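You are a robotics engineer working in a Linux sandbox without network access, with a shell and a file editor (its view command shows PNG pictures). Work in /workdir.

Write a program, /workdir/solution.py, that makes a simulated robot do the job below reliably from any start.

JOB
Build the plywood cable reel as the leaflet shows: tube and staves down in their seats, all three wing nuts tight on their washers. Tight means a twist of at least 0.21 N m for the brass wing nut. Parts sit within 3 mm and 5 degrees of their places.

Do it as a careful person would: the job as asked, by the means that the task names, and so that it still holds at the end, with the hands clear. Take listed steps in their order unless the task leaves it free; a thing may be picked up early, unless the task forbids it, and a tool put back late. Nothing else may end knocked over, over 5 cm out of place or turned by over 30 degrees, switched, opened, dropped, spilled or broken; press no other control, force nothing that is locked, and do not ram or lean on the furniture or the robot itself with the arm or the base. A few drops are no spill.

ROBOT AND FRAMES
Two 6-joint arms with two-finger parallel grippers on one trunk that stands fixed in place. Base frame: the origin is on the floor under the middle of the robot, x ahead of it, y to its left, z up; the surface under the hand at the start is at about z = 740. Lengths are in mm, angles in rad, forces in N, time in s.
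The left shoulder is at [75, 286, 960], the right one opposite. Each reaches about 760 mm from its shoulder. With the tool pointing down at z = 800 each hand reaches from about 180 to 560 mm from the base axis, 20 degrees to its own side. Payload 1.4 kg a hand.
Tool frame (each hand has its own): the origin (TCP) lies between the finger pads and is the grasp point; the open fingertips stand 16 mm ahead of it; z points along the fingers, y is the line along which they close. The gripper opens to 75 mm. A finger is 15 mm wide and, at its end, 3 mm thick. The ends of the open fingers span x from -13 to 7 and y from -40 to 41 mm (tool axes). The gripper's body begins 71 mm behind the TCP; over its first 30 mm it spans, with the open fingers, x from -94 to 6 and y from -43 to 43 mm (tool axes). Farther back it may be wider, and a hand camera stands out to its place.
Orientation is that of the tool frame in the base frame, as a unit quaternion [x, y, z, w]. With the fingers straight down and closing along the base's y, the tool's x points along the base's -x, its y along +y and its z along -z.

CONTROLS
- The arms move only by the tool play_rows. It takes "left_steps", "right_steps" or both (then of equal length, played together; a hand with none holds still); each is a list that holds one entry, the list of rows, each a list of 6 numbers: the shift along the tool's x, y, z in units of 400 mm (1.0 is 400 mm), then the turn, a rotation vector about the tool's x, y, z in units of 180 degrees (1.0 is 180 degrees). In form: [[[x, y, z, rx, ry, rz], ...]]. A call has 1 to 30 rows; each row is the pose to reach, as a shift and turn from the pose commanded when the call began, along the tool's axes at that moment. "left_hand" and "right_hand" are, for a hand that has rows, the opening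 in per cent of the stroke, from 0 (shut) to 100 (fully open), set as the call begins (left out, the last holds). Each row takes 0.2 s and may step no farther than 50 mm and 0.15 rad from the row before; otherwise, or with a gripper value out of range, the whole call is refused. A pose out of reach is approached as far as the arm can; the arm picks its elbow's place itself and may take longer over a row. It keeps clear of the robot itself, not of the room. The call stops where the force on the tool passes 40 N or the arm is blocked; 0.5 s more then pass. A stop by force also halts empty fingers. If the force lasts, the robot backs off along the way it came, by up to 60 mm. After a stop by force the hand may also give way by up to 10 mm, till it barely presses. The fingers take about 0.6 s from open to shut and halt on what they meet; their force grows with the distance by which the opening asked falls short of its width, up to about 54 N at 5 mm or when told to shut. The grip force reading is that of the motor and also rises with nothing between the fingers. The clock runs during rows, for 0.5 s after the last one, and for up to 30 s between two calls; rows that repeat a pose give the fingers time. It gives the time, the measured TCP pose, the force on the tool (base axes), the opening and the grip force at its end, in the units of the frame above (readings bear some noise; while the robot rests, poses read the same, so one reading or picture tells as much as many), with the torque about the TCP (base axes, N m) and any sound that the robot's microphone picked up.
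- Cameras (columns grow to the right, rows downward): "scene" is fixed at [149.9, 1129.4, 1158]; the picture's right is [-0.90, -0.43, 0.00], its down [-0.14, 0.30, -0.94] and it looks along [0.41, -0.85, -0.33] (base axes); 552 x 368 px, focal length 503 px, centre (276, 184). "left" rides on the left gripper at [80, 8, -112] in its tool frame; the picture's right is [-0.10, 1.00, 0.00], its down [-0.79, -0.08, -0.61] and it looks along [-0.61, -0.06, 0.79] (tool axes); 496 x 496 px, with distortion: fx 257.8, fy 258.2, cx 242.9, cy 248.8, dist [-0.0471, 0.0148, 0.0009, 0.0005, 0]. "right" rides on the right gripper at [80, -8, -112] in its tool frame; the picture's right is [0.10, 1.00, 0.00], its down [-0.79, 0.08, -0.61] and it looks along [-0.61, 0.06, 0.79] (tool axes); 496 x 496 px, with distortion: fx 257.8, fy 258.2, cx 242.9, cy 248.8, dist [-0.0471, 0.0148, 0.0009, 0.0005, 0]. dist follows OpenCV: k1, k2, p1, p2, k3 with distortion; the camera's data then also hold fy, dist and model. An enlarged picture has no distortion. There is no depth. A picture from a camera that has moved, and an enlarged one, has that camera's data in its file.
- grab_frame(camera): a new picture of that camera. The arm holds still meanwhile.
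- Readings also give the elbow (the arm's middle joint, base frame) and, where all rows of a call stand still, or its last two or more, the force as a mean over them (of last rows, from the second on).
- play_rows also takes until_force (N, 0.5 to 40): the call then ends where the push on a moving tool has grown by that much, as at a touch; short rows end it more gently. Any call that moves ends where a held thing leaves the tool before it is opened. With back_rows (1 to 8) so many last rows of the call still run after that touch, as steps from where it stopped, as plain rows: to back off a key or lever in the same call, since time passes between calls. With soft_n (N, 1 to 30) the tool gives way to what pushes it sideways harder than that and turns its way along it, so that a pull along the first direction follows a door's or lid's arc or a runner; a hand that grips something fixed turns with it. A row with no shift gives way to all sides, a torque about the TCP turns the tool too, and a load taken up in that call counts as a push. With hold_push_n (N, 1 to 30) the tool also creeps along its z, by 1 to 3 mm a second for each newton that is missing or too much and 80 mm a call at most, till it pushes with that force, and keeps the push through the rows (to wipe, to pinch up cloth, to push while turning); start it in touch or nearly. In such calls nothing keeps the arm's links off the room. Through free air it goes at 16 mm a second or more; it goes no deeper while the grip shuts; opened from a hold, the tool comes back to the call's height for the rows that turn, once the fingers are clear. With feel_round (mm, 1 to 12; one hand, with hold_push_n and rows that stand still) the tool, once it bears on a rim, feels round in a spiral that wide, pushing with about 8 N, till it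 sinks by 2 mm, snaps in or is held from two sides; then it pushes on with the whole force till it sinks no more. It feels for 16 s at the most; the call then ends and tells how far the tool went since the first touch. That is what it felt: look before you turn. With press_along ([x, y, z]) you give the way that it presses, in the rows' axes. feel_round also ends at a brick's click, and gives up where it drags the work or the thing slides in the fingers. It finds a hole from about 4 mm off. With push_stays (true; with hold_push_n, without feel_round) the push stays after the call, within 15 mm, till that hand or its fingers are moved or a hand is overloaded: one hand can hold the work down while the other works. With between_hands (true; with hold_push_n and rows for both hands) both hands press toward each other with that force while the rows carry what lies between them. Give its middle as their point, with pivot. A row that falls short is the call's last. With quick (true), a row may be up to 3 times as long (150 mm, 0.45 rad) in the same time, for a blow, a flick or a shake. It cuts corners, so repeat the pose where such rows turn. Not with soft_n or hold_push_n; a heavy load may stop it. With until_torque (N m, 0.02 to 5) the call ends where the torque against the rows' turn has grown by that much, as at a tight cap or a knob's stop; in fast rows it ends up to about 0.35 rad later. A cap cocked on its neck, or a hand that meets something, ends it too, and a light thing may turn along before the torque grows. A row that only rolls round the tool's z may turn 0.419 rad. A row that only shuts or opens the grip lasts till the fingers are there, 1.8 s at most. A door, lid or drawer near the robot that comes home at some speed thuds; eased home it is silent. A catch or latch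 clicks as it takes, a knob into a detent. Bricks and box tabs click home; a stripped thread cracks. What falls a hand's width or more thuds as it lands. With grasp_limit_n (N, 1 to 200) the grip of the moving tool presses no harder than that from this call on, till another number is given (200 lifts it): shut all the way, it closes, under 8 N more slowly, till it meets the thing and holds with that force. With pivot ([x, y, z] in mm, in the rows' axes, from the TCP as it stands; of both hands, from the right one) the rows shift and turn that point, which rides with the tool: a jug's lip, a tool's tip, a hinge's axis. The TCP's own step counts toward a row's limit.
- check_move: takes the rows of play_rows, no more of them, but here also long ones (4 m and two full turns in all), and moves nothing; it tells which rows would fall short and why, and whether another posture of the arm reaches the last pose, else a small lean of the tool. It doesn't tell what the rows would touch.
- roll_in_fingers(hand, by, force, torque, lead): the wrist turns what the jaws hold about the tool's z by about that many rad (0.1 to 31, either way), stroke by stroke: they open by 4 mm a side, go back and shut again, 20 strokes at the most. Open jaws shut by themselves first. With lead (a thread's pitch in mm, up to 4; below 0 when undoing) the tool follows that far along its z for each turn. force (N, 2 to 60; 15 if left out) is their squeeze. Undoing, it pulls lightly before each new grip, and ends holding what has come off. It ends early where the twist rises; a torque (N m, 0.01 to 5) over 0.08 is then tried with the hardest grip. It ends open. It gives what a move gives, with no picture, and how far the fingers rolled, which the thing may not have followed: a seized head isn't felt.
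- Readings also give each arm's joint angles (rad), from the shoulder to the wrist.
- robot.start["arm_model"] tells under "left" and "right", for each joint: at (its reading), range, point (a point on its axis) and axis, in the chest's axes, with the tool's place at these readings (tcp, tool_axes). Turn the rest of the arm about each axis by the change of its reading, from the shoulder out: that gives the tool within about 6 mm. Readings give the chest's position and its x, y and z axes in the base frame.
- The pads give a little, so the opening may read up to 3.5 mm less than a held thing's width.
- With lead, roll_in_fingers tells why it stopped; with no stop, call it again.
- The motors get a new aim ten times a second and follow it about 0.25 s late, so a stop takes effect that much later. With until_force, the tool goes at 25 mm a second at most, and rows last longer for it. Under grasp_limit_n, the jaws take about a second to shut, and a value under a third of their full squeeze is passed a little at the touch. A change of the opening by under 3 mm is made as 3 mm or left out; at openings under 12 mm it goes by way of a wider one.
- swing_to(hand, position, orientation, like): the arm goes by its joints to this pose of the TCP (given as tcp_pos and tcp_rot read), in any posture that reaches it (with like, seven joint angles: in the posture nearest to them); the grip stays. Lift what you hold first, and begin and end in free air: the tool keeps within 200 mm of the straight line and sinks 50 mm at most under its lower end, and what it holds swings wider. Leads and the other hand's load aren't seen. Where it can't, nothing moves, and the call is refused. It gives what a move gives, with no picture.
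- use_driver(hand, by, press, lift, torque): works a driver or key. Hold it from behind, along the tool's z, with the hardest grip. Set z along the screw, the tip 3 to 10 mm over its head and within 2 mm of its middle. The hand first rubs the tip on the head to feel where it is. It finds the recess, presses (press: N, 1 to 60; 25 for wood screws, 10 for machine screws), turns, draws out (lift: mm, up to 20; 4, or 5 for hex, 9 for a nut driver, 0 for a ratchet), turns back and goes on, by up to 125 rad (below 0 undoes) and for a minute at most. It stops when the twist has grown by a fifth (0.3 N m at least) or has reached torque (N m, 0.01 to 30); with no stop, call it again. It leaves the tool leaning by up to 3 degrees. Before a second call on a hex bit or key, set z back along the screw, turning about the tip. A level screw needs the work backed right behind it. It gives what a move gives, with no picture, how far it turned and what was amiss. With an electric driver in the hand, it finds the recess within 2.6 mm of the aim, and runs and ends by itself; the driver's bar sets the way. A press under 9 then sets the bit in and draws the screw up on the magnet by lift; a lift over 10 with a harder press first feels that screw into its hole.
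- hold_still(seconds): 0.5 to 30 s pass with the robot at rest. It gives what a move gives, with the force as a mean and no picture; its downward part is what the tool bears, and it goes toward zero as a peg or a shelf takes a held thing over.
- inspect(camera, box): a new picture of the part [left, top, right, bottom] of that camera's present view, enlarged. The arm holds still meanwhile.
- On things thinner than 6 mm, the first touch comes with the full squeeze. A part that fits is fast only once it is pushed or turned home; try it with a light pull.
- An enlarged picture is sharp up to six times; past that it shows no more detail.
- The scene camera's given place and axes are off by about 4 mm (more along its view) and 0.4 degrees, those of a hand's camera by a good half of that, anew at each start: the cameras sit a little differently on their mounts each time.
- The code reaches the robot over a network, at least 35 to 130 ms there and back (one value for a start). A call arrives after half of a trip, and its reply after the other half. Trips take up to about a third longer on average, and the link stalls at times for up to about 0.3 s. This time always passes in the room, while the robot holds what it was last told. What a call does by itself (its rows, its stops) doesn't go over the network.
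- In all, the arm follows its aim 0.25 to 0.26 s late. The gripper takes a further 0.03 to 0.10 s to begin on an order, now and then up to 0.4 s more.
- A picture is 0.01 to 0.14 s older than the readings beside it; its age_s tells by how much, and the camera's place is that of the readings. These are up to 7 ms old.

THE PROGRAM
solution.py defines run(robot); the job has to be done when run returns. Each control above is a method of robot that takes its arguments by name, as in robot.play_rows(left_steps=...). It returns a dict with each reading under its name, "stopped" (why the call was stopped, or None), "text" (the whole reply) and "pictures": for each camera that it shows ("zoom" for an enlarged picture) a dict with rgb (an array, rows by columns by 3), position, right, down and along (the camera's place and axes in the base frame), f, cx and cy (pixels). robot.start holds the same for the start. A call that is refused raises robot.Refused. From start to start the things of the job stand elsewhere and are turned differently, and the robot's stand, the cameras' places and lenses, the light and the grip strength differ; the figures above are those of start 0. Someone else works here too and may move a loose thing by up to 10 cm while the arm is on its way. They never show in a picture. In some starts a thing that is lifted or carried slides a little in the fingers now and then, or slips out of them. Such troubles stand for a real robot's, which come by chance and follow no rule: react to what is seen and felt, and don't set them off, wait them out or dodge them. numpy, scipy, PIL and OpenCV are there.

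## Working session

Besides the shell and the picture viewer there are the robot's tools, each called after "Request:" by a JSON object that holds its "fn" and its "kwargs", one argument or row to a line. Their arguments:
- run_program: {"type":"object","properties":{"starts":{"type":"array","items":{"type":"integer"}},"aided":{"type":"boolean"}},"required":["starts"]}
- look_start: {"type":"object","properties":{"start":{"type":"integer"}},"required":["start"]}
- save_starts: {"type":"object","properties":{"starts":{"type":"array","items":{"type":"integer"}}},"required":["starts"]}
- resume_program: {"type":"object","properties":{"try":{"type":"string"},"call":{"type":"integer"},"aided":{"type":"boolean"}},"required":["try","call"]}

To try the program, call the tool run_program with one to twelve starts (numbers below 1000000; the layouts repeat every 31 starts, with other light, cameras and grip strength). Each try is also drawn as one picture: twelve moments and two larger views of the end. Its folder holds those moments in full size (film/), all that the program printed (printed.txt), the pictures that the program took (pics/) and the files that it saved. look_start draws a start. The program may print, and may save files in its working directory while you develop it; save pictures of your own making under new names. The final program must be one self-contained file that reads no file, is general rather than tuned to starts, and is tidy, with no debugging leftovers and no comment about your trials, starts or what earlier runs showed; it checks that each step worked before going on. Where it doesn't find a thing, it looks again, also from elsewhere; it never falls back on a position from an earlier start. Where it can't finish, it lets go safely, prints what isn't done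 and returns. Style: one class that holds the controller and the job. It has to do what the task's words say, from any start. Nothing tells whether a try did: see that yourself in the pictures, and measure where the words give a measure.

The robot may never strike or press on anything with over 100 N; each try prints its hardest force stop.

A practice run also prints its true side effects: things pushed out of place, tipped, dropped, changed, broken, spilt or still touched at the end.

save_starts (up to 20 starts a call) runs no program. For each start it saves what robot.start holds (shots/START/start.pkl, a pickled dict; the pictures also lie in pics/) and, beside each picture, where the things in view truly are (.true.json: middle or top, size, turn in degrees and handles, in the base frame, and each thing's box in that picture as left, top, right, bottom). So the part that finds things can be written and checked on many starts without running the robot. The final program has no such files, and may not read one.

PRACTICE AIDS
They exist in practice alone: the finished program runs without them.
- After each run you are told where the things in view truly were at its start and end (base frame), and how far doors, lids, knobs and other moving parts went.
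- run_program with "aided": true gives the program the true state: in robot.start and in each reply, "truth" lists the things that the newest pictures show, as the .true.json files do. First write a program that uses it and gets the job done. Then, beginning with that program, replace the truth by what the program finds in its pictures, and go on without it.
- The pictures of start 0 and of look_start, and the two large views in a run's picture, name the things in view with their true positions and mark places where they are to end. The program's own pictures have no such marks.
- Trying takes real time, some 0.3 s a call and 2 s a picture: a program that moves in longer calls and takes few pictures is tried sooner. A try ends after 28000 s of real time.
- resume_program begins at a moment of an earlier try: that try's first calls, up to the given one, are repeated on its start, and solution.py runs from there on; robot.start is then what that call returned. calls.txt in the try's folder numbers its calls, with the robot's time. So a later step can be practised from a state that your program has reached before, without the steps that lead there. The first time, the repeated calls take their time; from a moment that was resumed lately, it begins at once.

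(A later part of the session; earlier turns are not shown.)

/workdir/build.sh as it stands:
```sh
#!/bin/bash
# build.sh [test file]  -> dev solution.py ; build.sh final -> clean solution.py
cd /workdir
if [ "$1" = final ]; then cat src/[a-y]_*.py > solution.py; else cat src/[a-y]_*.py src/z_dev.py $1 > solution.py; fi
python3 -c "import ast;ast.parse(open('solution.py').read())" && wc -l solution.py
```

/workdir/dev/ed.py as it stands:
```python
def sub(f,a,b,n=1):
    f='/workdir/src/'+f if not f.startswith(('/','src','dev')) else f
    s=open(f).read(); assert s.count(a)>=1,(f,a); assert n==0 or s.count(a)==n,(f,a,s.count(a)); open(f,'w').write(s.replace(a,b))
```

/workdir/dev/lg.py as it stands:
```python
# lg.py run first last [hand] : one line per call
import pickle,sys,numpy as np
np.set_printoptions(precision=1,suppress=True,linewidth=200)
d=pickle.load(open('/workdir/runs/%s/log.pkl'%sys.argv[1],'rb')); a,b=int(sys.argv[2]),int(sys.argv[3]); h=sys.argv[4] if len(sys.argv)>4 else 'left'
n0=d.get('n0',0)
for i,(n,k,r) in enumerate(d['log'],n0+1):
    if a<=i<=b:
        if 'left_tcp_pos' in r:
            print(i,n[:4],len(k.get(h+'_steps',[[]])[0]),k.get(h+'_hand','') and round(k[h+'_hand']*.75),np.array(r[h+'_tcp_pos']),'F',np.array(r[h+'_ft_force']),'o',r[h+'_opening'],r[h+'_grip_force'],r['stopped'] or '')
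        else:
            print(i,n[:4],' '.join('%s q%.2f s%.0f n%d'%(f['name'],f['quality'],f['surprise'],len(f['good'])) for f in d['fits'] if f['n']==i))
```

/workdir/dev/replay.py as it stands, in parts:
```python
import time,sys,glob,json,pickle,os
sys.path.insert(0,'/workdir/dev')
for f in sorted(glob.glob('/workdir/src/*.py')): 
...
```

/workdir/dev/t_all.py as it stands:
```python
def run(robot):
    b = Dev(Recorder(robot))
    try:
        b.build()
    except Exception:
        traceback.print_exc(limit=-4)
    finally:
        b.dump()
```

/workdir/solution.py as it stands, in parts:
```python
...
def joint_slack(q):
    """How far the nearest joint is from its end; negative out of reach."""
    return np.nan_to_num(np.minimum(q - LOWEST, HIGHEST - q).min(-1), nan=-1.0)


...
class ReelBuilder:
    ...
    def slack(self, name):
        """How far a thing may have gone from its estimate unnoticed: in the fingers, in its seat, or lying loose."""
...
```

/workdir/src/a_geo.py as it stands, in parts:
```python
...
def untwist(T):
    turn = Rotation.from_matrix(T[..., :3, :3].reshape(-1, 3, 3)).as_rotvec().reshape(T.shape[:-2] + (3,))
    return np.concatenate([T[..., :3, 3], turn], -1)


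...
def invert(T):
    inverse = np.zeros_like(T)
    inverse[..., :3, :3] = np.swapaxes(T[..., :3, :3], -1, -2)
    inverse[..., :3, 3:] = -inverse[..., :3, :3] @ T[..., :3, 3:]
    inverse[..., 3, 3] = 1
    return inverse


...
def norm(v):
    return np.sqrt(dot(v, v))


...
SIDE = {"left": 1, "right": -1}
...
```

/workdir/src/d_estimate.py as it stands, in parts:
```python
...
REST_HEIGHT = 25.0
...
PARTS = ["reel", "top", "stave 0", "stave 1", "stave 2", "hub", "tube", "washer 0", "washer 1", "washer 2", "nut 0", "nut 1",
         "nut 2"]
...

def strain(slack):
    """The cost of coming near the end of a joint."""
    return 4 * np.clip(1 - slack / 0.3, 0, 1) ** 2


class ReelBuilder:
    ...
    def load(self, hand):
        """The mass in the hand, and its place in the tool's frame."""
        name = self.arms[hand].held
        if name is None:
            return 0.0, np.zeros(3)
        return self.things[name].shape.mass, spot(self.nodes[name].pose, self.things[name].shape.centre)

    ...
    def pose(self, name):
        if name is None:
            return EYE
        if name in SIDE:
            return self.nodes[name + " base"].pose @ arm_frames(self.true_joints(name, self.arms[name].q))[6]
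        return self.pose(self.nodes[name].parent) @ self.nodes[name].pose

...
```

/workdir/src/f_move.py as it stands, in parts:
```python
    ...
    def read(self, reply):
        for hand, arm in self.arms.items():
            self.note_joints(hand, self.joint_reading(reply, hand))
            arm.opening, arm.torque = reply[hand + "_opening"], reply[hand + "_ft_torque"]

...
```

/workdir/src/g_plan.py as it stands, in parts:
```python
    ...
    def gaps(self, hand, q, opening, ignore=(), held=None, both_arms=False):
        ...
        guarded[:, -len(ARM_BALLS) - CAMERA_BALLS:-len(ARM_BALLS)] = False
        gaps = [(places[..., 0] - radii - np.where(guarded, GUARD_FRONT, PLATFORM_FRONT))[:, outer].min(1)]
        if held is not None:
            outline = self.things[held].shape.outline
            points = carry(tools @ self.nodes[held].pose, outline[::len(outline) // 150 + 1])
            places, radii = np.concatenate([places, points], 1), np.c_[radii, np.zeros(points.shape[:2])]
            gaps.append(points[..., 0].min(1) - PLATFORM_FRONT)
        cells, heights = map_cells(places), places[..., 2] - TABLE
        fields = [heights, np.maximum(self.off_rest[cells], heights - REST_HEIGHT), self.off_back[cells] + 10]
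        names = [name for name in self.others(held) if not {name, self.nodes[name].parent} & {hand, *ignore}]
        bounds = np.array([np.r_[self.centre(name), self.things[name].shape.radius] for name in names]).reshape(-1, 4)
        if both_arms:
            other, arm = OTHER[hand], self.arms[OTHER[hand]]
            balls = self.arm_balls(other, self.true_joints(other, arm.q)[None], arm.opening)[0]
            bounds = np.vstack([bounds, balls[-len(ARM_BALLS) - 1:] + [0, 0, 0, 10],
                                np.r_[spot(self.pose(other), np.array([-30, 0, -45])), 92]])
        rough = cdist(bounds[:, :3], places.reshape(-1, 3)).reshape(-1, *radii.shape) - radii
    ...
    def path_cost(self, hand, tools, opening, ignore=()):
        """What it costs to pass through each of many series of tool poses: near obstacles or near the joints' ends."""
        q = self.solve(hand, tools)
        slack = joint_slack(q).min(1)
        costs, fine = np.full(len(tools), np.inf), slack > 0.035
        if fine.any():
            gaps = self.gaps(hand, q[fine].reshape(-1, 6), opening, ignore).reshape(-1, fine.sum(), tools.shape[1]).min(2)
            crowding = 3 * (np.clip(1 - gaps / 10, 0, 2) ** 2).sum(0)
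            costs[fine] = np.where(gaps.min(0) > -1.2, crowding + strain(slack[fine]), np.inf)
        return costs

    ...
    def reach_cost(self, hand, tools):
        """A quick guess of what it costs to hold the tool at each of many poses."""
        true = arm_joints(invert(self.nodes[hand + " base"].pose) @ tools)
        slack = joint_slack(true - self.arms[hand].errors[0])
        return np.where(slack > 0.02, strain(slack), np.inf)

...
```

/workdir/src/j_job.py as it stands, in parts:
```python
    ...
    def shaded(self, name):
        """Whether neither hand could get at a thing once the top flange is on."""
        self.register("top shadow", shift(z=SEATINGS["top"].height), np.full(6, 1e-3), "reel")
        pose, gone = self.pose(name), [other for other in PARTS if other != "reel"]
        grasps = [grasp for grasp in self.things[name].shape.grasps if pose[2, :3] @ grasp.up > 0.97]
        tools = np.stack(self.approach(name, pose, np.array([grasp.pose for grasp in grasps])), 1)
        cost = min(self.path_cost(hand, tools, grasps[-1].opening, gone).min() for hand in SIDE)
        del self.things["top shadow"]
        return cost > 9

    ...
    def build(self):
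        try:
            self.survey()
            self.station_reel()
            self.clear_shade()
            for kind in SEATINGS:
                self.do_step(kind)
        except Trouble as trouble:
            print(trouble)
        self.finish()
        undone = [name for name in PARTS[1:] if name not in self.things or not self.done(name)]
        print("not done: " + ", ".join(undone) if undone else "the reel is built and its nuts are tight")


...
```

View /workdir/runs/026_start30/film.png

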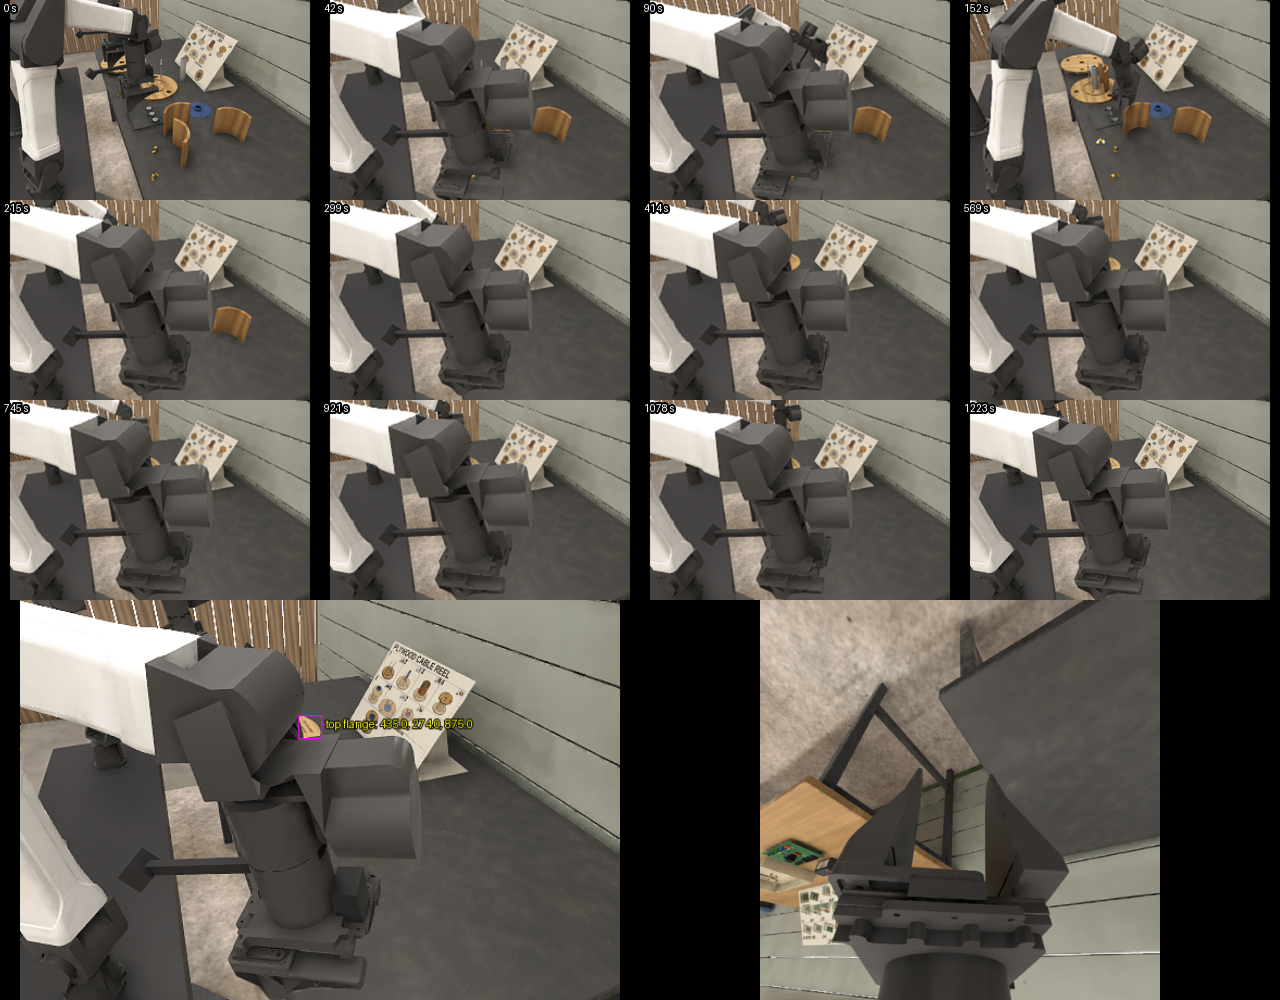

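```bash
cd /workdir; cp -r src bak/020; cat > /tmp/e1.py <<'E'
import sys; sys.path.insert(0,'/workdir/dev')
from ed import sub
sub('d_estimate.py','''def strain(slack):
    """The cost of coming near the end of a joint."""
    return 4 * np.clip(1 - slack / 0.3, 0, 1) ** 2
''','''def strain(q):
    """The cost of coming near the end of a joint, or near the straight elbow, where small moves can't be controlled."""
    return 4 * np.clip(1 - joint_slack(q) / 0.3, 0, 1) ** 2 + 40 * np.fmax(-0.62 - q[..., 2], 0) ** 2
''')
sub('g_plan.py','crowding + strain(slack[fine])','crowding + strain(q[fine]).max(1)')
sub('g_plan.py','''        slack = joint_slack(true - self.arms[hand].errors[0])
        return np.where(slack > 0.02, strain(slack), np.inf)''','''        q = true - self.arms[hand].errors[0]
        return np.where(joint_slack(q) > 0.02, strain(q), np.inf)''')
sub('g_plan.py','''        fields = [heights, np.maximum(self.off_rest[cells], heights - REST_HEIGHT), self.off_back[cells] + 10]''',
'''        rest = np.maximum(self.off_rest[cells], heights - REST_HEIGHT * ("top" not in ignore))
        fields = [heights, rest, self.off_back[cells] + 10]''')
sub('j_job.py','''[other for other in PARTS if other != "reel"]''','''PARTS[2:]''')
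E
python3 /tmp/e1.py; ./build.sh dev/t_all.py; cat dev/replay.py | head -8; cp solution.py /tmp/sol_dry.py
```

```text
2347 solution.py
import time,sys,glob,json,pickle,os
sys.path.insert(0,'/workdir/dev')
for f in sorted(glob.glob('/workdir/src/*.py')): 
    pass
_src=''.join(open(f).read() for f in sorted(glob.glob('/workdir/src/[a-z]_*.py')))
open('/tmp/all_%d.py'%os.getpid(),'w').write(_src)
exec(compile(_src,'/tmp/all_%d.py'%os.getpid(),'exec'))
from mont import mont
```

```bash
cd /workdir; python3 - <<'E'
import sys; sys.path.insert(0,'/workdir/dev')
from ed import sub
sub('j_job.py','PARTS[2:]','PARTS[1:]'.replace('PARTS[1:]','PARTS[1:] '),1) if False else None
s=open('src/j_job.py').read(); s=s.replace('pose, gone = self.pose(name), PARTS[2:]','pose, gone = self.pose(name), PARTS[1:]'); open('src/j_job.py','w').write(s)
E
for s in 26 27 29 30; do mkdir -p snaps/$s; cp runs/026_start$s/snap_0019.pkl snaps/$s/; done
(OMP_NUM_THREADS=1 nohup python3 dev/p5.py $(seq 0 23) 26 27 29 30 > /tmp/dry.txt 2>&1 &)
(nohup sh -c 'for i in $(seq 1 6); do sleep 100; top -b -n1 | head -12 | tail -6; done' > /tmp/top.txt 2>&1 &)
cat > solution.py <<'E'
import numpy as np
from scipy.spatial.transform import Rotation
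def run(robot):
    r = robot.hold_still(seconds=0.5)
    h = 'left'
    print(r[h+'_tcp_pos'], r[h+'_opening'])
    down = Rotation.from_quat(r[h+'_tcp_rot']).inv().apply([0,0,-1]).tolist()
    if r[h+'_opening'] > 15:
        robot.play_rows(left_steps=[[[0]*6]*2], left_hand=0, grasp_limit_n=200)
    robot.grab_frame(camera='left')
    r = robot.play_rows(left_steps=[[[0]*6]*3], hold_push_n=5, feel_round=5, press_along=down)
    print(r['text'])
    p = robot.grab_frame(camera='left')
    print([ (t['name'],t['centre'],t['yaw'],t['tilt']) for t in p['truth']])
E
```

```text
(no output)
```

Request:
{"fn": "resume_program", "kwargs": {
  "try": "026_start30",
  "call": 203,
  "aided": true
}}

```text
start 30: the program ran to its end; ended at 325 s after 4 calls; force stops 0; side effects: rl stave2 is still touched; picture: runs/027_start30/film.png
truly, at the start (base frame, mm): bottom flange with tie rods middle [535.0, 266.0, 820.0], turned -88.0 degrees; arbor tube middle [722.0, 282.0, 808.0], turned 58.0 degrees; drum stave middle [501.0, -92.0, 803.0], turned 98.0 degrees; drum stave middle [471.0, -220.0, 803.0], turned -9.0 degrees; drum stave middle [694.0, -199.0, 803.0], turned 43.0 degrees; top flange middle [430.0, 583.0, 768.0], turned -11.0 degrees; hub plate middle [664.0, -4.0, 748.0], turned -71.0 degrees; wide washer middle [443.0, 71.0, 757.0], turned -90.0 degrees; wide washer middle [443.0, 27.0, 757.0], turned -90.0 degrees; wide washer middle [443.0, -17.0, 757.0], turned -90.0 degrees; brass wing nut middle [340.0, 252.0, 745.0], turned 74.0 degrees; brass wing nut middle [388.0, -168.0, 745.0], turned -129.0 degrees; brass wing nut middle [346.0, -274.0, 745.0], turned 26.0 degrees; hardware board middle [408.0, 27.0, 748.0],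 turned -90.0 degrees
truly, at the end (base frame, mm): bottom flange with tie rods middle [436.0, 274.0, 820.0], turned -93.0 degrees; arbor tube middle [436.0, 274.0, 814.0], turned -3.0 degrees; drum stave middle [411.0, 322.0, 809.0], turned 118.0 degrees; drum stave middle [490.0, 272.0, 809.0], turned -2.0 degrees; drum stave middle [409.0, 231.0, 816.0], turned -124.0 degrees; hub plate middle [664.0, -4.0, 748.0], turned -71.0 degrees; wide washer middle [443.0, 71.0, 757.0], turned -90.0 degrees; brass wing nut middle [346.0, -274.0, 745.0], turned 26.0 degrees; hardware board middle [408.0, 27.0, 748.0], turned -90.0 degrees; leaflet middle [878.0, 327.0, 873.0], turned -92.0 degrees
[452.0, 205.1, 873.3] 9.1
t: 324.9
left_tcp_pos: [454.5, 210.5, 868.9]
left_tcp_rot: [-0.109, 0.951, 0.02, 0.289]
left_ft_force: [3.5, -5.1, 8.3]
left_mean force: [0.19, -1.08, 6.51]
left_ft_torque: [0.36, 0.77, 0.22]
left_opening: 9.4
left_grip_force: 58.6
left_joint angles: [0.281, 0.279, 0.0, 2.019, 0.305, 1.822, 0.44]
left_elbow: [149.1, 274.1, 1214.0]
right_tcp_pos: [263.1, -440.2, 998.7]
right_tcp_rot: [0.299, 0.95, -0.03, 0.091]
right_ft_force: [2.1, -1.4, 0.2]
right_mean force: [2.41, -1.22, 0.8]
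right_ft_torque: [-0.05, -0.09, 0.05]
right_opening: 29.9
right_grip_force: 0.0
right_joint angles: [-0.604, -0.103, 0.0, 1.833, 1.22, 1.573, 0.005]
right_elbow: [54.0, -296.0, 1223.0]
left joints allow a turn about the tool's z of: [2.618, -1.571]
the left tool went since the first touch: [1.6, 3.3, -0.3]
chest position: [-0.3, -0.0, 960.2]
chest axes: [[1.0, 0.0, 0.0001], [0.0, 1.0, 0.0002], [-0.0001, -0.0002, 1.0]]
[('bottom flange with tie rods', [436.0, 274.0, 820.0], -93.0, 0), ('arbor tube', [436.0, 274.0, 814.0], -3.0, 0), ('drum stave', [411.0, 322.0, 809.0], 118.0, 0), ('drum stave', [490.0, 272.0, 809.0], -2.0, 0), ('drum stave', [409.0, 231.0, 816.0], -124.0, 1), ('top flange', [430.0, 583.0, 768.0], -11.0, 0), ('hub plate', [664.0, -4.0, 748.0], -71.0, 0), ('wide washer', [443.0, 71.0, 757.0], -90.0, 0), ('wide washer', [443.0, 27.0, 757.0], -90.0, 0), ('wide washer', [443.0, -17.0, 757.0], -90.0, 0), ('brass wing nut', [349.0, -108.0, 745.0], -26.0, 113), ('brass wing nut', [388.0, -168.0, 745.0], -129.0, 113), ('brass wing nut', [346.0, -274.0, 745.0], 26.0, 113), ('hardware board', [408.0, 27.0, 748.0], -90.0, 0), ('leaflet', [878.0, 327.0, 873.0], -92.0, 0)]
```

```bash
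cd /workdir; cat /tmp/top.txt | head -12; cat /tmp/dry.txt | cut -c1-600; sed -i "s/    print(r\['text'\])/    print([l for l in r['text'].split('\\\\n') if l.startswith(('t:','left_tcp_pos','the left','stop','left_mean'))])/; s/for t in p\['truth'\]\]/for t in p['truth'] if t['centre'][2]>860]/" solution.py; cat solution.py
```

```text
  PID USER      PR  NI    VIRT    RES    SHR S  %CPU  %MEM     TIME+ COMMAND
 2671 agent     20   0  532952 196452  49968 R  99.0   4.8   1:38.24 python3.13
    1 root      10 -10   65428  13192   9984 S   0.0   0.3   0:25.47 process_a+
    2 root      20   0       0      0      0 S   0.0   0.0   0:00.00 kthreadd
    3 root      20   0       0      0      0 S   0.0   0.0   0:00.00 pool_work+
    4 root       0 -20       0      0      0 I   0.0   0.0   0:00.00 kworker/R+
  PID USER      PR  NI    VIRT    RES    SHR S  %CPU  %MEM     TIME+ COMMAND
 2671 agent     20   0  543172 232428  49968 R  99.2   5.7   3:17.19 python3.13
  936 root      20   0   20004  14344   5564 S   5.0   0.4   0:50.44 python3.13
    1 root      10 -10   65432  13196   9984 S   0.0   0.3   0:25.69 process_a+
    2 root      20   0       0      0      0 S   0.0   0.0   0:00.00 kthreadd
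    3 root      20   0       0      0      0 S   0.0   0.0   0:00.00 pool_work+
0 nut 2 10 L(7>7,12,31) 0s | tube 12 L(69>69,23,13) L(0>0,18,27) 4s | stave 0 12 R(57>57,13,17) L(29>29,16,13) 0s | stave 1 4 L(43>43,17,26) 1s | stave 2 21 R(43>43,14,12) R(43>43,22,14) L(29>29,17,14) 2s | top 1 L(14>20,20,12) 0s | hub 4 R(48>49,18,14) 0s | washer 0 16 L(35>34,20,13) 2s | washer 1 16 L(35>34,12,9) 2s | washer 2 16 L(35>34,10,11) 1s | nut 0 48 R~(45>46,19,21) R(0>87,26,17) L(15>15,10,16) 9s | nut 1 36 R(7>7,12,18) R(0>87,28,28) L(15>15,10,14) 5s | nut 2 24 L(0>87,13,24) L(15>15,19,24) 4s
1 tube 3 L(29>29,10,21) 2s | stave 0 12 R(43>43,9,13) L(29>29,16,17) 1s | stave 1 12 R(29>29,14,11) L(29>29,17,7) 0s | stave 2 19 R(43>43,21,15) L(29>29,19,16) 1s | top 1 L(12>20,25,16) 0s | hub 5 L(48>49,13,13) 0s | washer 0 16 L(23>23,11,11) 2s | washer 1 16 L(23>23,12,14) 1s | washer 2 16 L(23>23,13,10) 2s | nut 0 48 R~(48>46,21,13) R(0>95,15,19) L(15>15,12,14) 6s | nut 1 22 R(6>94,16,18) L(15>15,12,14) 3s | nut 2 22 R(3>95,12,20) L(15>15,12,14) 3s
2 tube 4 L(43>43,11,15) 2s | stave 0 1 L(29>29,14,36) 1s | !!! stave 1 no free way for the right arm | stave 2 11 R(29>29,6,10) L(29>29,22,12) 0s | top 1 L(10>20,28,19) 0s | hub 4 L(43>43,12,12) 1s | washer 0 16 L(23>23,11,10) 3s | washer 1 16 L(35>34,11,20) 2s | washer 2 16 L(23>23,16,11) 1s | nut 0 46 L(1>0,33,5) R(7>94,18,20) L(15>15,13,11) 8s | nut 1 20 R(1>87,13,28) L(15>15,10,11) 3s | nut 2 28 R(8>94,16,23) L(15>15,13,11) 3s
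3 !!! shade no way to move the nut 1 | tube 4 L(43>43,12,16) 2s | stave 0 11 R(14>14,9,12) L(29>29,21,23) 1s | stave 1 0 L(29>29,19,15) 0s | stave 2 9 R(29>29,14,10) L(29>29,22,12) 1s | top 1 L(19>20,19,12) 0s | hub 4 L(43>43,11,13) 1s | washer 0 16 L(35>34,12,15) 2s | washer 1 16 L(35>34,18,20) 2s | washer 2 16 L(35>34,16,10) 2s | nut 0 48 L~(45>46,19,23) R(0>95,12,26) L(15>15,11,16) 7s | !!! nut 1 no way to move the nut 1 | nut 2 49 R~(39>46,23,5) R(0>95,26,26) L(15>15,11,14) 6s
4 tube 10 L(57>57,13,12) L(0>0,11,16) 2s | stave 0 14 R(57>57,15,15) 0s | stave 1 8 R(43>43,15,21) 2s | stave 2 8 L(43>43,25,13) 0s | top 2 L(29>29,16,13) 0s | hub 5 L(43>43,14,13) 1s | washer 0 16 L(23>23,13,15) 2s | washer 1 16 L(35>34,13,17) 2s | washer 2 16 L(23>23,17,14) 2s | nut 0 21 R(1>87,30,20) L(15>15,12,18) 3s | nut 1 22 R(0>87,31,21) L(15>15,12,16) 4s | nut 2 39 R(10>7,15,11) R(0>87,28,18) L(15>15,12,16) 5s
5 !!! shade no way to move the nut 2 | tube 3 L(29>29,11,15) 2s | stave 0 2 L(29>29,12,21) 1s | stave 1 14 R(57>57,14,27) 1s | stave 2 6 L(43>43,21,13) 0s | top 1 L(20>20,24,12) 0s | hub 4 L(43>43,22,18) 2s | washer 0 16 L(35>34,19,13) 2s | washer 1 16 L(35>34,13,13) 2s | washer 2 16 L(35>34,14,12) 2s | nut 0 20 R(1>95,21,18) L(15>15,13,14) 3s | !!! nut 1 no way to move the nut 1 | !!! nut 2 no way to move the nut 2
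6 tube 3 L(29>29,10,14) 2s | stave 0 0 L(29>29,12,19) 1s | stave 1 4 R(43>43,17,21) 3s | stave 2 2 L(29>29,25,14) 0s | top 1 L(20>20,18,12) 0s | hub 4 L(23>23,10,11) 1s | washer 0 16 L(35>34,11,16) 2s | washer 1 16 L(35>34,17,12) 2s | washer 2 16 L(35>34,14,19) 2s | nut 0 47 R~(33>32,19,18) R(0>87,26,19) L(15>15,12,18) 8s | nut 1 42 L(1>0,17,16) R(0>87,17,15) L(15>15,12,16) 6s | nut 2 21 L(2>87,23,20) L(15>15,19,22) 3s
7 nut 0 8 L(5>7,9,9) 0s | tube 5 L(43>43,14,15) 2s | stave 0 11 R(57>57,13,30) 2s | stave 1 11 R(14>14,17,19) L(29>29,24,23) 1s | stave 2 12 R(29>29,11,11) L(29>29,17,19) 1s | top 1 L(12>20,22,12) 0s | hub 6 L(54>54,13,14) 1s | washer 0 16 L(23>23,13,14) 2s | washer 1 16 L(35>34,16,20) 2s | washer 2 16 L(35>34,20,18) 2s | nut 0 21 R(0>95,25,18) L(15>15,12,16) 4s | nut 1 47 R~(45>46,20,15) R(0>95,11,20) L(15>15,12,14) 6s | nut 2 49 L~(45>46,23,8) R(0>95,11,31) L(15>15,12,14) 9s
8 tube 13 R(69>69,14,13) L(0>0,14,26) 4s | stave 0 3 L(43>43,12,10) 0s | stave 1 3 R(43>43,12,30) 2s | stave 2 13 R(43>43,24,18) R(43>43,16,17) 1s | top 1 L(20>20,12,18) 0s | hub 4 R(43>43,17,12) 0s | washer 0 16 L(35>34,19,18) 2s | washer 1 16 L(35>34,16,16) 2s | washer 2 16 L(35>34,16,17) 1s | nut 0 22 R(2>87,26,17) L(15>15,14,14) 3s | nut 1 22 R(2>87,21,16) L(15>15,14,11) 3s | nut 2 49 R~(47>46,14,17) R(0>87,10,16) L(15>15,14,11) 7s
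9 tube 3 L(29>29,10,9) 2s | stave 0 11 R(57>57,15,25) 2s | stave 1 11 R(57>57,18,14) 0s | stave 2 12 R(43>43,17,16) L(29>29,16,22) 1s | top 1 L(20>20,30,16) 0s | hub 7 R(48>49,18,16) 0s | washer 0 16 L(35>34,19,11) 2s | washer 1 16 L(35>34,10,10) 2s | washer 2 16 L(35>34,11,13) 1s | nut 0 22 R(1>87,18,21) L(15>15,12,16) 4s | nut 1 37 R(6>7,9,21) R(0>87,28,25) L(15>15,12,18) 5s | nut 2 22 R(0>87,20,17) L(15>15,12,16) 3s
10 !!! shade no way to move the nut 2 | tube 3 L(29>29,10,10) 1s | stave 0 3 L(43>43,13,19) 1s | stave 1 5 L(43>43,16,12) 0s | stave 2 11 R(29>29,13,19) L(29>29,21,23) 1s | top 1 L(20>20,11,12) 0s | hub 12 R(54>54,20,13) 0s | washer 0 16 L(35>34,19,17) 2s | washer 1 16 L(35>34,20,18) 2s | washer 2 16 L(35>34,15,16) 2s | nut 0 47 R~(45>46,19,13) R(0>95,20,18) L(15>15,12,14) 6s | nut 1 21 R(1>95,14,25) L(15>15,12,11) 4s | !!! nut 2 no way to move the nut 2
11 tube 11 L(57>57,13,21) 3s | stave 0 13 R(14>14,11,15) L(43>43,22,18) 1s | stave 1 11 R(14>14,16,22) L(29>29,20,22) 1s | !!! stave 2 no way to move the stave 2 | top 3 L(43>46,16,14) 0s | hub 5 L(43>43,12,14) 1s | washer 0 16 L(35>34,11,12) 2s | washer 1 16 L(23>23,13,10) 2s | washer 2 16 L(23>23,10,12) 2s | nut 0 22 L(0>87,14,28) L(15>15,19,25) 3s | nut 1 21 R(2>95,19,16) L(15>15,11,16) 3s | nut 2 48 L~(44>46,19,8) R(0>95,14,23) L(15>15,11,16) 7s
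12 hub 6 R(23>23,11,10) 1s | nut 0 20 L~(46>46,25,19) 1s | tube 4 L(43>43,11,20) 1s | stave 0 0 R(14>14,14,8) 0s | stave 1 0 R(29>29,20,19) 1s | stave 2 4 R(43>43,17,12) 0s | top 1 L(17>20,9,14) 0s | hub 4 R(23>23,12,17) 0s | washer 0 16 R(35>34,13,13) 3s | washer 1 16 R(35>34,13,11) 3s | washer 2 16 R(35>34,12,11) 2s | nut 0 49 L~(46>46,14,6) L(0>87,26,34) L(15>15,19,7) 6s | nut 1 40 R(6>7,16,22) R(0>87,28,18) L(15>15,15,7) 5s | !!! nut 2 no way to move the nut 2
13 tube 4 L(43>43,11,12) 1s | stave 0 9 L(43>43,13,21) 1s | stave 1 4 L(14>14,15,14) 0s | stave 2 13 R(57>57,14,24) 1s | top 1 L(20>20,8,12) 0s | hub 4 L(34>34,12,17) 1s | washer 0 16 L(23>23,16,13) 2s | washer 1 16 L(23>23,14,15) 2s | washer 2 16 L(23>23,15,10) 2s | nut 0 47 R~(45>46,20,10) R(0>95,10,19) L(15>15,13,11) 9s | nut 1 36 R(7>7,17,25) R(0>95,28,21) L(15>15,13,11) 5s | nut 2 49 R~(46>46,22,11) R(0>95,19,20) L(15>15,13,9) 7s
14 nut 1 9 L(6>7,14,15) 0s | tube 11 L(80>80,13,11) L(0>0,23,37) 4s | stave 0 1 L(29>29,13,26) 1s | stave 1 5 L(43>43,25,28) 1s | stave 2 23 R(57>57,16,18) R(14>14,17,14) L(29>29,22,11) 1s | top 2 L(29>29,18,14) 0s | hub 4 L(43>43,21,19) 2s | washer 0 18 L(11>11,19,10) 1s | washer 1 16 L(23>23,11,12) 2s | washer 2 16 L(34>34,12,18) 1s | nut 0 49 L~(45>46,10,26) L(0>87,18,20) L(15>15,19,23) 7s | nut 1 21 L(0>87,13,20) L(15>15,19,24) 4s | nut 2 22 R(1>95,25,18) L(15>15,13,11) 3s
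15 tube 0 L(0>0,6,19) 1s | stave 0 11 L(57>57,16,22) 2s | stave 1 3 R(43>43,17,18) 2s | stave 2 2 L(29>29,24,28) 0s | top 1 L(12>20,17,21) 0s | hub 4 L(34>34,17,19) 2s | washer 0 16 L(35>34,13,14) 1s | washer 1 16 L(34>34,13,12) 2s | washer 2 16 L(34>34,11,14) 2s | nut 0 37 R(1>0,14,6) R(0>87,34,18) L(15>15,12,18) 6s | nut 1 48 R~(45>46,19,19) R(0>87,14,17) L(15>15,12,16) 6s | nut 2 22 R(7>94,16,20) L(15>15,14,11) 3s
16 tube 12 L(57>57,12,17) 1s | stave 0 3 L(43>43,22,14) 0s | stave 1 8 L(43>43,15,12) 0s | stave 2 11 R(57>57,15,24) 4s | top 1 L(15>20,10,12) 0s | hub 4 L(34>34,14,12) 1s | washer 0 16 L(23>23,11,11) 2s | washer 1 17 L(23>23,12,10) 2s | washer 2 17 L(23>23,10,12) 2s | nut 0 21 R(1>87,30,20) L(15>15,12,18) 3s | nut 1 48 L~(46>46,26,12) R(0>87,27,19) L(15>15,12,16) 6s | nut 2 50 R~(33>32,15,12) R(0>87,12,23) L(15>15,12,16) 10s
17 tube 11 L(69>69,15,15) L(0>0,13,25) 3s | stave 0 12 R(57>57,16,18) R(43>43,17,27) 3s | stave 1 3 R(29>29,23,15) 0s | stave 2 4 R(43>43,13,20) 1s | top 2 L(28>29,12,14) 0s | hub 4 R(43>43,16,15) 0s | washer 0 16 L(23>23,20,18) 2s | washer 1 17 R(34>34,12,11) 1s | washer 2 16 L(34>34,21,12) 2s | nut 0 21 R(1>87,10,17) L(15>15,14,16) 4s | nut 1 21 R(1>87,14,22) L(15>15,14,14) 4s | nut 2 23 R(0>87,12,18) L(15>15,14,15) 3s
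18 tube 4 L(43>43,12,13) 2s | stave 0 4 L(43>43,10,11) 0s | stave 1 8 R(43>43,20,23) 2s | stave 2 3 L(43>43,25,13) 0s | top 2 L(22>29,16,13) 0s | hub 4 L(34>34,11,16) 1s | washer 0 16 L(23>23,16,14) 3s | washer 1 16 L(23>23,13,14) 2s | washer 2 17 L(23>23,15,11) 2s | nut 0 21 R(0>87,12,17) L(15>15,11,18) 6s | nut 1 21 R(1>87,21,16) L(15>15,11,16) 6s | nut 2 21 R(1>87,25,18) L(15>15,11,18) 4s
19 tube 4 L(43>43,12,23) 2s | stave 0 1 L(29>29,17,15) 0s | stave 1 10 R(43>43,17,10) L(29>29,21,24) 1s | stave 2 10 R(14>14,9,9) L(29>29,22,12) 0s | top 1 L(16>20,22,14) 0s | hub 4 L(23>23,11,12) 1s | washer 0 17 L(23>23,11,12) 2s | washer 1 16 L(23>23,14,12) 2s | washer 2 16 L(23>23,10,13) 2s | nut 0 22 R(1>87,14,36) L(15>15,11,11) 3s | nut 1 50 L~(46>46,21,29) R(0>87,29,18) L(15>15,11,11) 10s | nut 2 42 R(8>7,25,9) R(0>87,28,25) L(15>15,11,14) 6s
20 tube 4 L(43>43,11,9) 1s | stave 0 3 R(43>43,17,16) 0s | stave 1 0 L(29>29,22,23) 2s | stave 2 12 R(43>43,16,20) L(29>29,23,15) 1s | top 1 L(20>20,21,12) 0s | hub 4 L(43>43,12,22) 1s | washer 0 17 L(23>23,19,12) 3s | washer 1 17 L(23>23,12,13) 2s | washer 2 17 L(23>23,14,11) 2s | nut 0 21 R(1>87,26,17) L(15>15,13,11) 6s | nut 1 22 R(6>94,17,17) L(15>15,13,14) 5s | nut 2 22 R(1>87,14,28) L(15>15,13,11) 3s
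21 tube 11 L(57>57,13,13) L(0>0,11,17) 5s | stave 0 1 L(29>29,13,21) 1s | stave 1 0 L(29>29,18,15) 0s | stave 2 12 R(57>57,16,27) L(29>29,25,13) 1s | top 3 L(43>46,20,12) 0s | hub 5 L(48>49,13,14) 1s | washer 0 16 L(35>34,17,13) 3s | washer 1 16 L(35>34,12,12) 2s | washer 2 16 L(35>34,12,16) 2s | nut 0 24 L(1>87,12,27) L(15>15,19,6) 5s | nut 1 48 R~(45>46,23,11) R(0>95,15,26) L(15>15,10,17) 6s | nut 2 32 L~(47>46,15,22) L(15>15,17,9) 6s
22 !!! shade no way to move the nut 2 | tube 4 L(43>43,13,18) 2s | stave 0 3 L(43>43,15,13) 0s | !!! stave 1 no free way for the right arm | stave 2 12 R(43>43,9,10) L(29>29,17,19) 1s | top 1 L(13>20,31,20) 0s | hub 10 L(54>54,15,14) 1s | washer 0 16 L(23>23,11,13) 2s | washer 1 17 L(23>23,13,17) 2s | washer 2 17 L(34>34,17,18) 2s | nut 0 36 R(7>7,11,8) R(0>87,28,18) L(15>15,12,14) 5s | nut 1 23 R(6>94,15,19) L(15>15,12,13) 3s | !!! nut 2 no way to move the nut 2
23 tube 4 L(43>43,11,19) 2s | stave 0 3 L(43>43,24,22) 1s | stave 1 5 R(43>43,16,22) 2s | stave 2 10 R(14>14,15,21) L(29>29,22,12) 1s | top 1 L(17>20,18,12) 0s | hub 4 L(43>43,12,12) 1s | washer 0 16 L(34>34,10,22) 2s | washer 1 16 L(34>34,17,18) 2s | washer 2 16 L(34>34,17,15) 1s | nut 0 22 R(7>94,16,18) L(15>15,12,14) 3s | nut 1 48 R~(46>46,20,11) R(0>87,15,24) L(15>15,12,16) 5s | nut 2 28 R(7>94,22,17) L(15>15,12,14) 3s
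26 tube 4 L(43>43,11,16) 1s | stave 0 0 L(29>29,17,23) 1s | stave 1 4 R(43>43,13,20) 0s | stave 2 10 R(14>14,23,31) L(29>29,23,12) 1s | top 1 L(20>20,14,14) 0s | hub 4 L(34>34,15,12) 1s | washer 0 16 L(34>34,11,12) 3s | washer 1 16 L(35>34,17,9) 2s | washer 2 16 L(34>34,9,11) 2s | nut 0 37 R(6>7,17,21) R(0>87,28,18) L(15>15,11,11) 5s | nut 1 40 L(7>7,29,6) R(0>87,18,18) L(15>15,11,9) 5s | nut 2 48 R~(44>46,12,3) R(0>87,13,17) L(15>15,12,11) 9s
27 tube 9 L(43>43,13,18) 2s | stave 0 9 L(43>43,28,34) 1s | stave 1 12 R(57>57,17,14) L(29>29,21,25) 1s | stave 2 13 R(14>14,15,11) L(43>43,22,12) 0s | top 2 L(33>29,15,13) 0s | hub 4 L(43>43,12,12) 0s | washer 0 21 L(0>0,12,21) 2s | washer 1 16 L(34>34,21,13) 2s | washer 2 16 L(34>34,12,10) 2s | nut 0 38 R(7>7,16,10) R(0>87,28,29) L(15>15,10,11) 5s | nut 1 21 R(1>87,13,25) L(15>15,10,9) 4s | nut 2 25 R(1>87,13,24) L(15>15,13,18) 3s
29 nut 0 9 R(7>7,18,18) 1s | tube 11 L(57>57,20,16) L(0>0,12,23) 5s | stave 0 0 R(29>29,10,27) 2s | stave 1 1 R(14>14,13,12) 0s | stave 2 0 L(29>29,28,34) 0s | top 1 L(20>20,14,16) 0s | hub 4 R(34>34,16,15) 0s | washer 0 17 L(34>34,21,18) 2s | washer 1 17 R(34>34,12,11) 1s | washer 2 17 L(34>34,20,18) 2s | nut 0 21 R(0>87,14,32) L(15>15,15,11) 3s | nut 1 36 R(7>7,9,17) R(0>87,28,18) L(15>15,15,9) 5s | nut 2 22 R(0>87,10,19) L(15>15,15,11) 3s
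30 nut 0 10 L(6>7,8,21) 0s | tube 12 L(57>57,23,21) 3s | stave 0 12 L(43>43,16,7) L(29>29,14,17) 1s | stave 1 13 R(43>43,16,10) L(29>29,15,16) 1s | stave 2 12 R(43>43,15,12) L(29>29,15,16) 1s | top 1 L(20>20,25,14) 0s | hub 5 L(48>49,14,13) 1s | washer 0 16 L(34>34,13,15) 2s | washer 1 16 L(34>34,14,16) 2s | washer 2 16 L(34>34,21,12) 2s | nut 0 22 L(0>87,17,26) L(15>15,19,28) 3s | nut 1 23 R(0>95,30,20) L(15>15,11,14) 3s | nut 2 22 R(1>95,9,28) L(15>15,11,14) 3s
import numpy as np
from scipy.spatial.transform import Rotation
def run(robot):
    r = robot.hold_still(seconds=0.5)
    h = 'left'
    print(r[h+'_tcp_pos'], r[h+'_opening'])
    down = Rotation.from_quat(r[h+'_tcp_rot']).inv().apply([0,0,-1]).tolist()
    if r[h+'_opening'] > 15:
        robot.play_rows(left_steps=[[[0]*6]*2], left_hand=0, grasp_limit_n=200)
    robot.grab_frame(camera='left')
    r = robot.play_rows(left_steps=[[[0]*6]*3], hold_push_n=5, feel_round=5, press_along=down)
    print([l for l in r['text'].split('\n') if l.startswith(('t:','left_tcp_pos','the left','stop','left_mean'))])
    p = robot.grab_frame(camera='left')
    print([ (t['name'],t['centre'],t['yaw'],t['tilt']) for t in p['truth'] if t['centre'][2]>860])
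```

Request:
{"fn": "resume_program", "kwargs": {
  "try": "026_start27",
  "call": 262,
  "aided": true
}}

```text
start 27: the program ran to its end; ended at 372 s after 5 calls; force stops 0; side effects: rl washer2 is still touched; picture: runs/028_start27/film.png
truly, at the start (base frame, mm): bottom flange with tie rods middle [502.0, 247.0, 820.0], turned -90.0 degrees; arbor tube middle [686.0, 160.0, 808.0], turned -17.0 degrees; drum stave middle [382.0, -236.0, 803.0], turned -167.0 degrees; drum stave middle [532.0, -257.0, 803.0], turned 173.0 degrees; drum stave middle [682.0, -178.0, 803.0], turned -29.0 degrees; top flange middle [505.0, 613.0, 767.0], turned -138.0 degrees; hub plate middle [597.0, 6.0, 748.0], turned -82.0 degrees; wide washer middle [451.0, 69.0, 757.0], turned -93.0 degrees; wide washer middle [448.0, 25.0, 757.0], turned -93.0 degrees; wide washer middle [446.0, -19.0, 757.0], turned -93.0 degrees; brass wing nut middle [431.0, -125.0, 745.0], turned -3.0 degrees; brass wing nut middle [343.0, -122.0, 745.0], turned 52.0 degrees; brass wing nut middle [539.0, -120.0, 745.0], turned -45.0 degrees; hardware board middle [413.0, 27.0, 748.0], turned -93.0 degrees
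truly, at the end (base frame, mm): bottom flange with tie rods middle [419.0, 252.0, 820.0], turned -95.0 degrees; drum stave middle [473.0, 248.0, 809.0], turned -4.0 degrees; drum stave middle [388.0, 208.0, 809.0], turned -125.0 degrees; drum stave middle [396.0, 302.0, 809.0], turned 115.0 degrees; top flange middle [420.0, 252.0, 875.0], turned 145.0 degrees; hub plate middle [418.0, 253.0, 892.0], turned -95.0 degrees; wide washer middle [407.0, 209.0, 896.0], turned -99.0 degrees; brass wing nut middle [539.0, -120.0, 745.0], turned -45.0 degrees; hardware board middle [414.0, 26.0, 748.0], turned -93.0 degrees; flange rest middle [538.0, 555.0, 752.0], turned -65.0 degrees
[387.0, 214.6, 910.7] 21.8
['t: 372.3', 'left_tcp_pos: [399.7, 211.2, 896.5]', 'left_mean force: [0.13, -0.34, 5.11]', 'the left tool went since the first touch: [7.6, -2.0, -5.0]', 'stopped in row 3 (left hand): it sank and bears again, or is held from two sides; the commanded pose is now the measured one']
[('top flange', [420.0, 252.0, 875.0], 145.0, 0), ('hub plate', [418.0, 253.0, 892.0], -95.0, 0), ('wide washer', [407.0, 209.0, 896.0], -99.0, 3)]
```

```bash
cd /workdir; python3 dev/lg.py 026_start29 20 32 right | cut -c1-160; cat > dev/slides.py <<'E'
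# in-hand jumps between pictures of the holding hand
import pickle,sys,numpy as np
exec(open('/workdir/src/a_geo.py').read())
np.set_printoptions(precision=1,suppress=True,linewidth=200)
for run in sys.argv[1:]:
    d=pickle.load(open('/workdir/runs/%s/log.pkl'%run,'rb')); last={}; out=[]
    for f in d['fits']:
        h=f['camera']
        if h not in SIDE or f['quality']<0.6: continue
        m={'tube':.06,'stave':.1,'top':.45,'hub':.1,'washer':.006,'nut':.012}.get(f['name'].split()[0])
        if f['load'][h][0]==m and np.linalg.norm(f['pose'][:3,3])<300 and (f['name'] in last or True):
            key=(f['name'],h)
            if key in last and f['n']-last[key][0]<12:
                x=untwist(f['pose']@invert(last[key][1])); dp=f['pose'][:3,3]-last[key][1][:3,3]
                if norm(dp)>2 or norm(x[3:])>0.05: out.append('%d>%d %s %s %s'%(last[key][0],f['n'],f['name'],dp,x[3:]*57.3))
            last[key]=(f['n'],f['pose'])
    print(run,len(out)); print('\n'.join(out[:22]))
E
python3 dev/slides.py 026_start29 026_start30 | cut -c1-100
```

```text
20 play 0  [ 288.6 -107.3 1000. ] F [2.7 2.4 0.3] o 75.0 0.0 
21 play 19 47 [317.4  95.1 809.3] F [-3.7 -6.7  1.3] o 46.9 0.0 
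22 insp nut 0 q1.00 s8 n102
23 play 9  [309.3  98.  766.3] F [-0.4  0.1  2.3] o 46.9 0.1 
24 play 5  [309.1  96.4 762.2] F [-3.3 -5.8  5.1] o 46.9 0.1 
25 play 1 0.0 [310.   96.7 762.3] F [-3.3 -5.8  3.9] o 31.7 27.8 
26 play 9  [313.1  95.6 810.6] F [ 0.3 -0.1  1. ] o 0.0 15.2 stopped in row 8 (right hand): the held thing left the tool; the commanded pose is now the measured
27 swin 0  [313.1  95.7 810.8] F [ 0.5  1.1 -0.7] o 0.0 16.0 
28 play 30  [ 270.5 -438.4  999.6] F [ 4.3 -2.7  2.6] o 0.0 15.6 
29 play 2  [ 266.6 -440.9 1000.8] F [ 3.7 -1.5  2.5] o 0.0 15.3 
30 play 0  [ 266.3 -440.8 1000.7] F [ 3.9 -2.5  1.8] o 0.0 15.6 
31 grab nut 0 q0.83 s0 n133
32 play 0  [ 266.2 -440.8 1000.7] F [ 3.6 -2.4  2. ] o 0.0 15.4 
026_start29 4
111>113 stave 2 [-0.1  2.1  2.5] [-1.8  0.3 -0.4]
155>157 stave 2 [0.2 4.4 7.6] [-4.5 -0.9  0.8]
246>257 stave 1 [  2.   -8.7 -27.3] [12.3  0.4  1.1]
447>450 washer 2 [ 0.   0.  -0.2] [3.3 0.2 0.4]
026_start30 2
126>129 stave 0 [-0.7 -2.7  1.5] [-0.2  0.2 -0.5]
129>133 stave 0 [-0.3 -4.  -0.4] [-0.2 -0.5  0.3]
```

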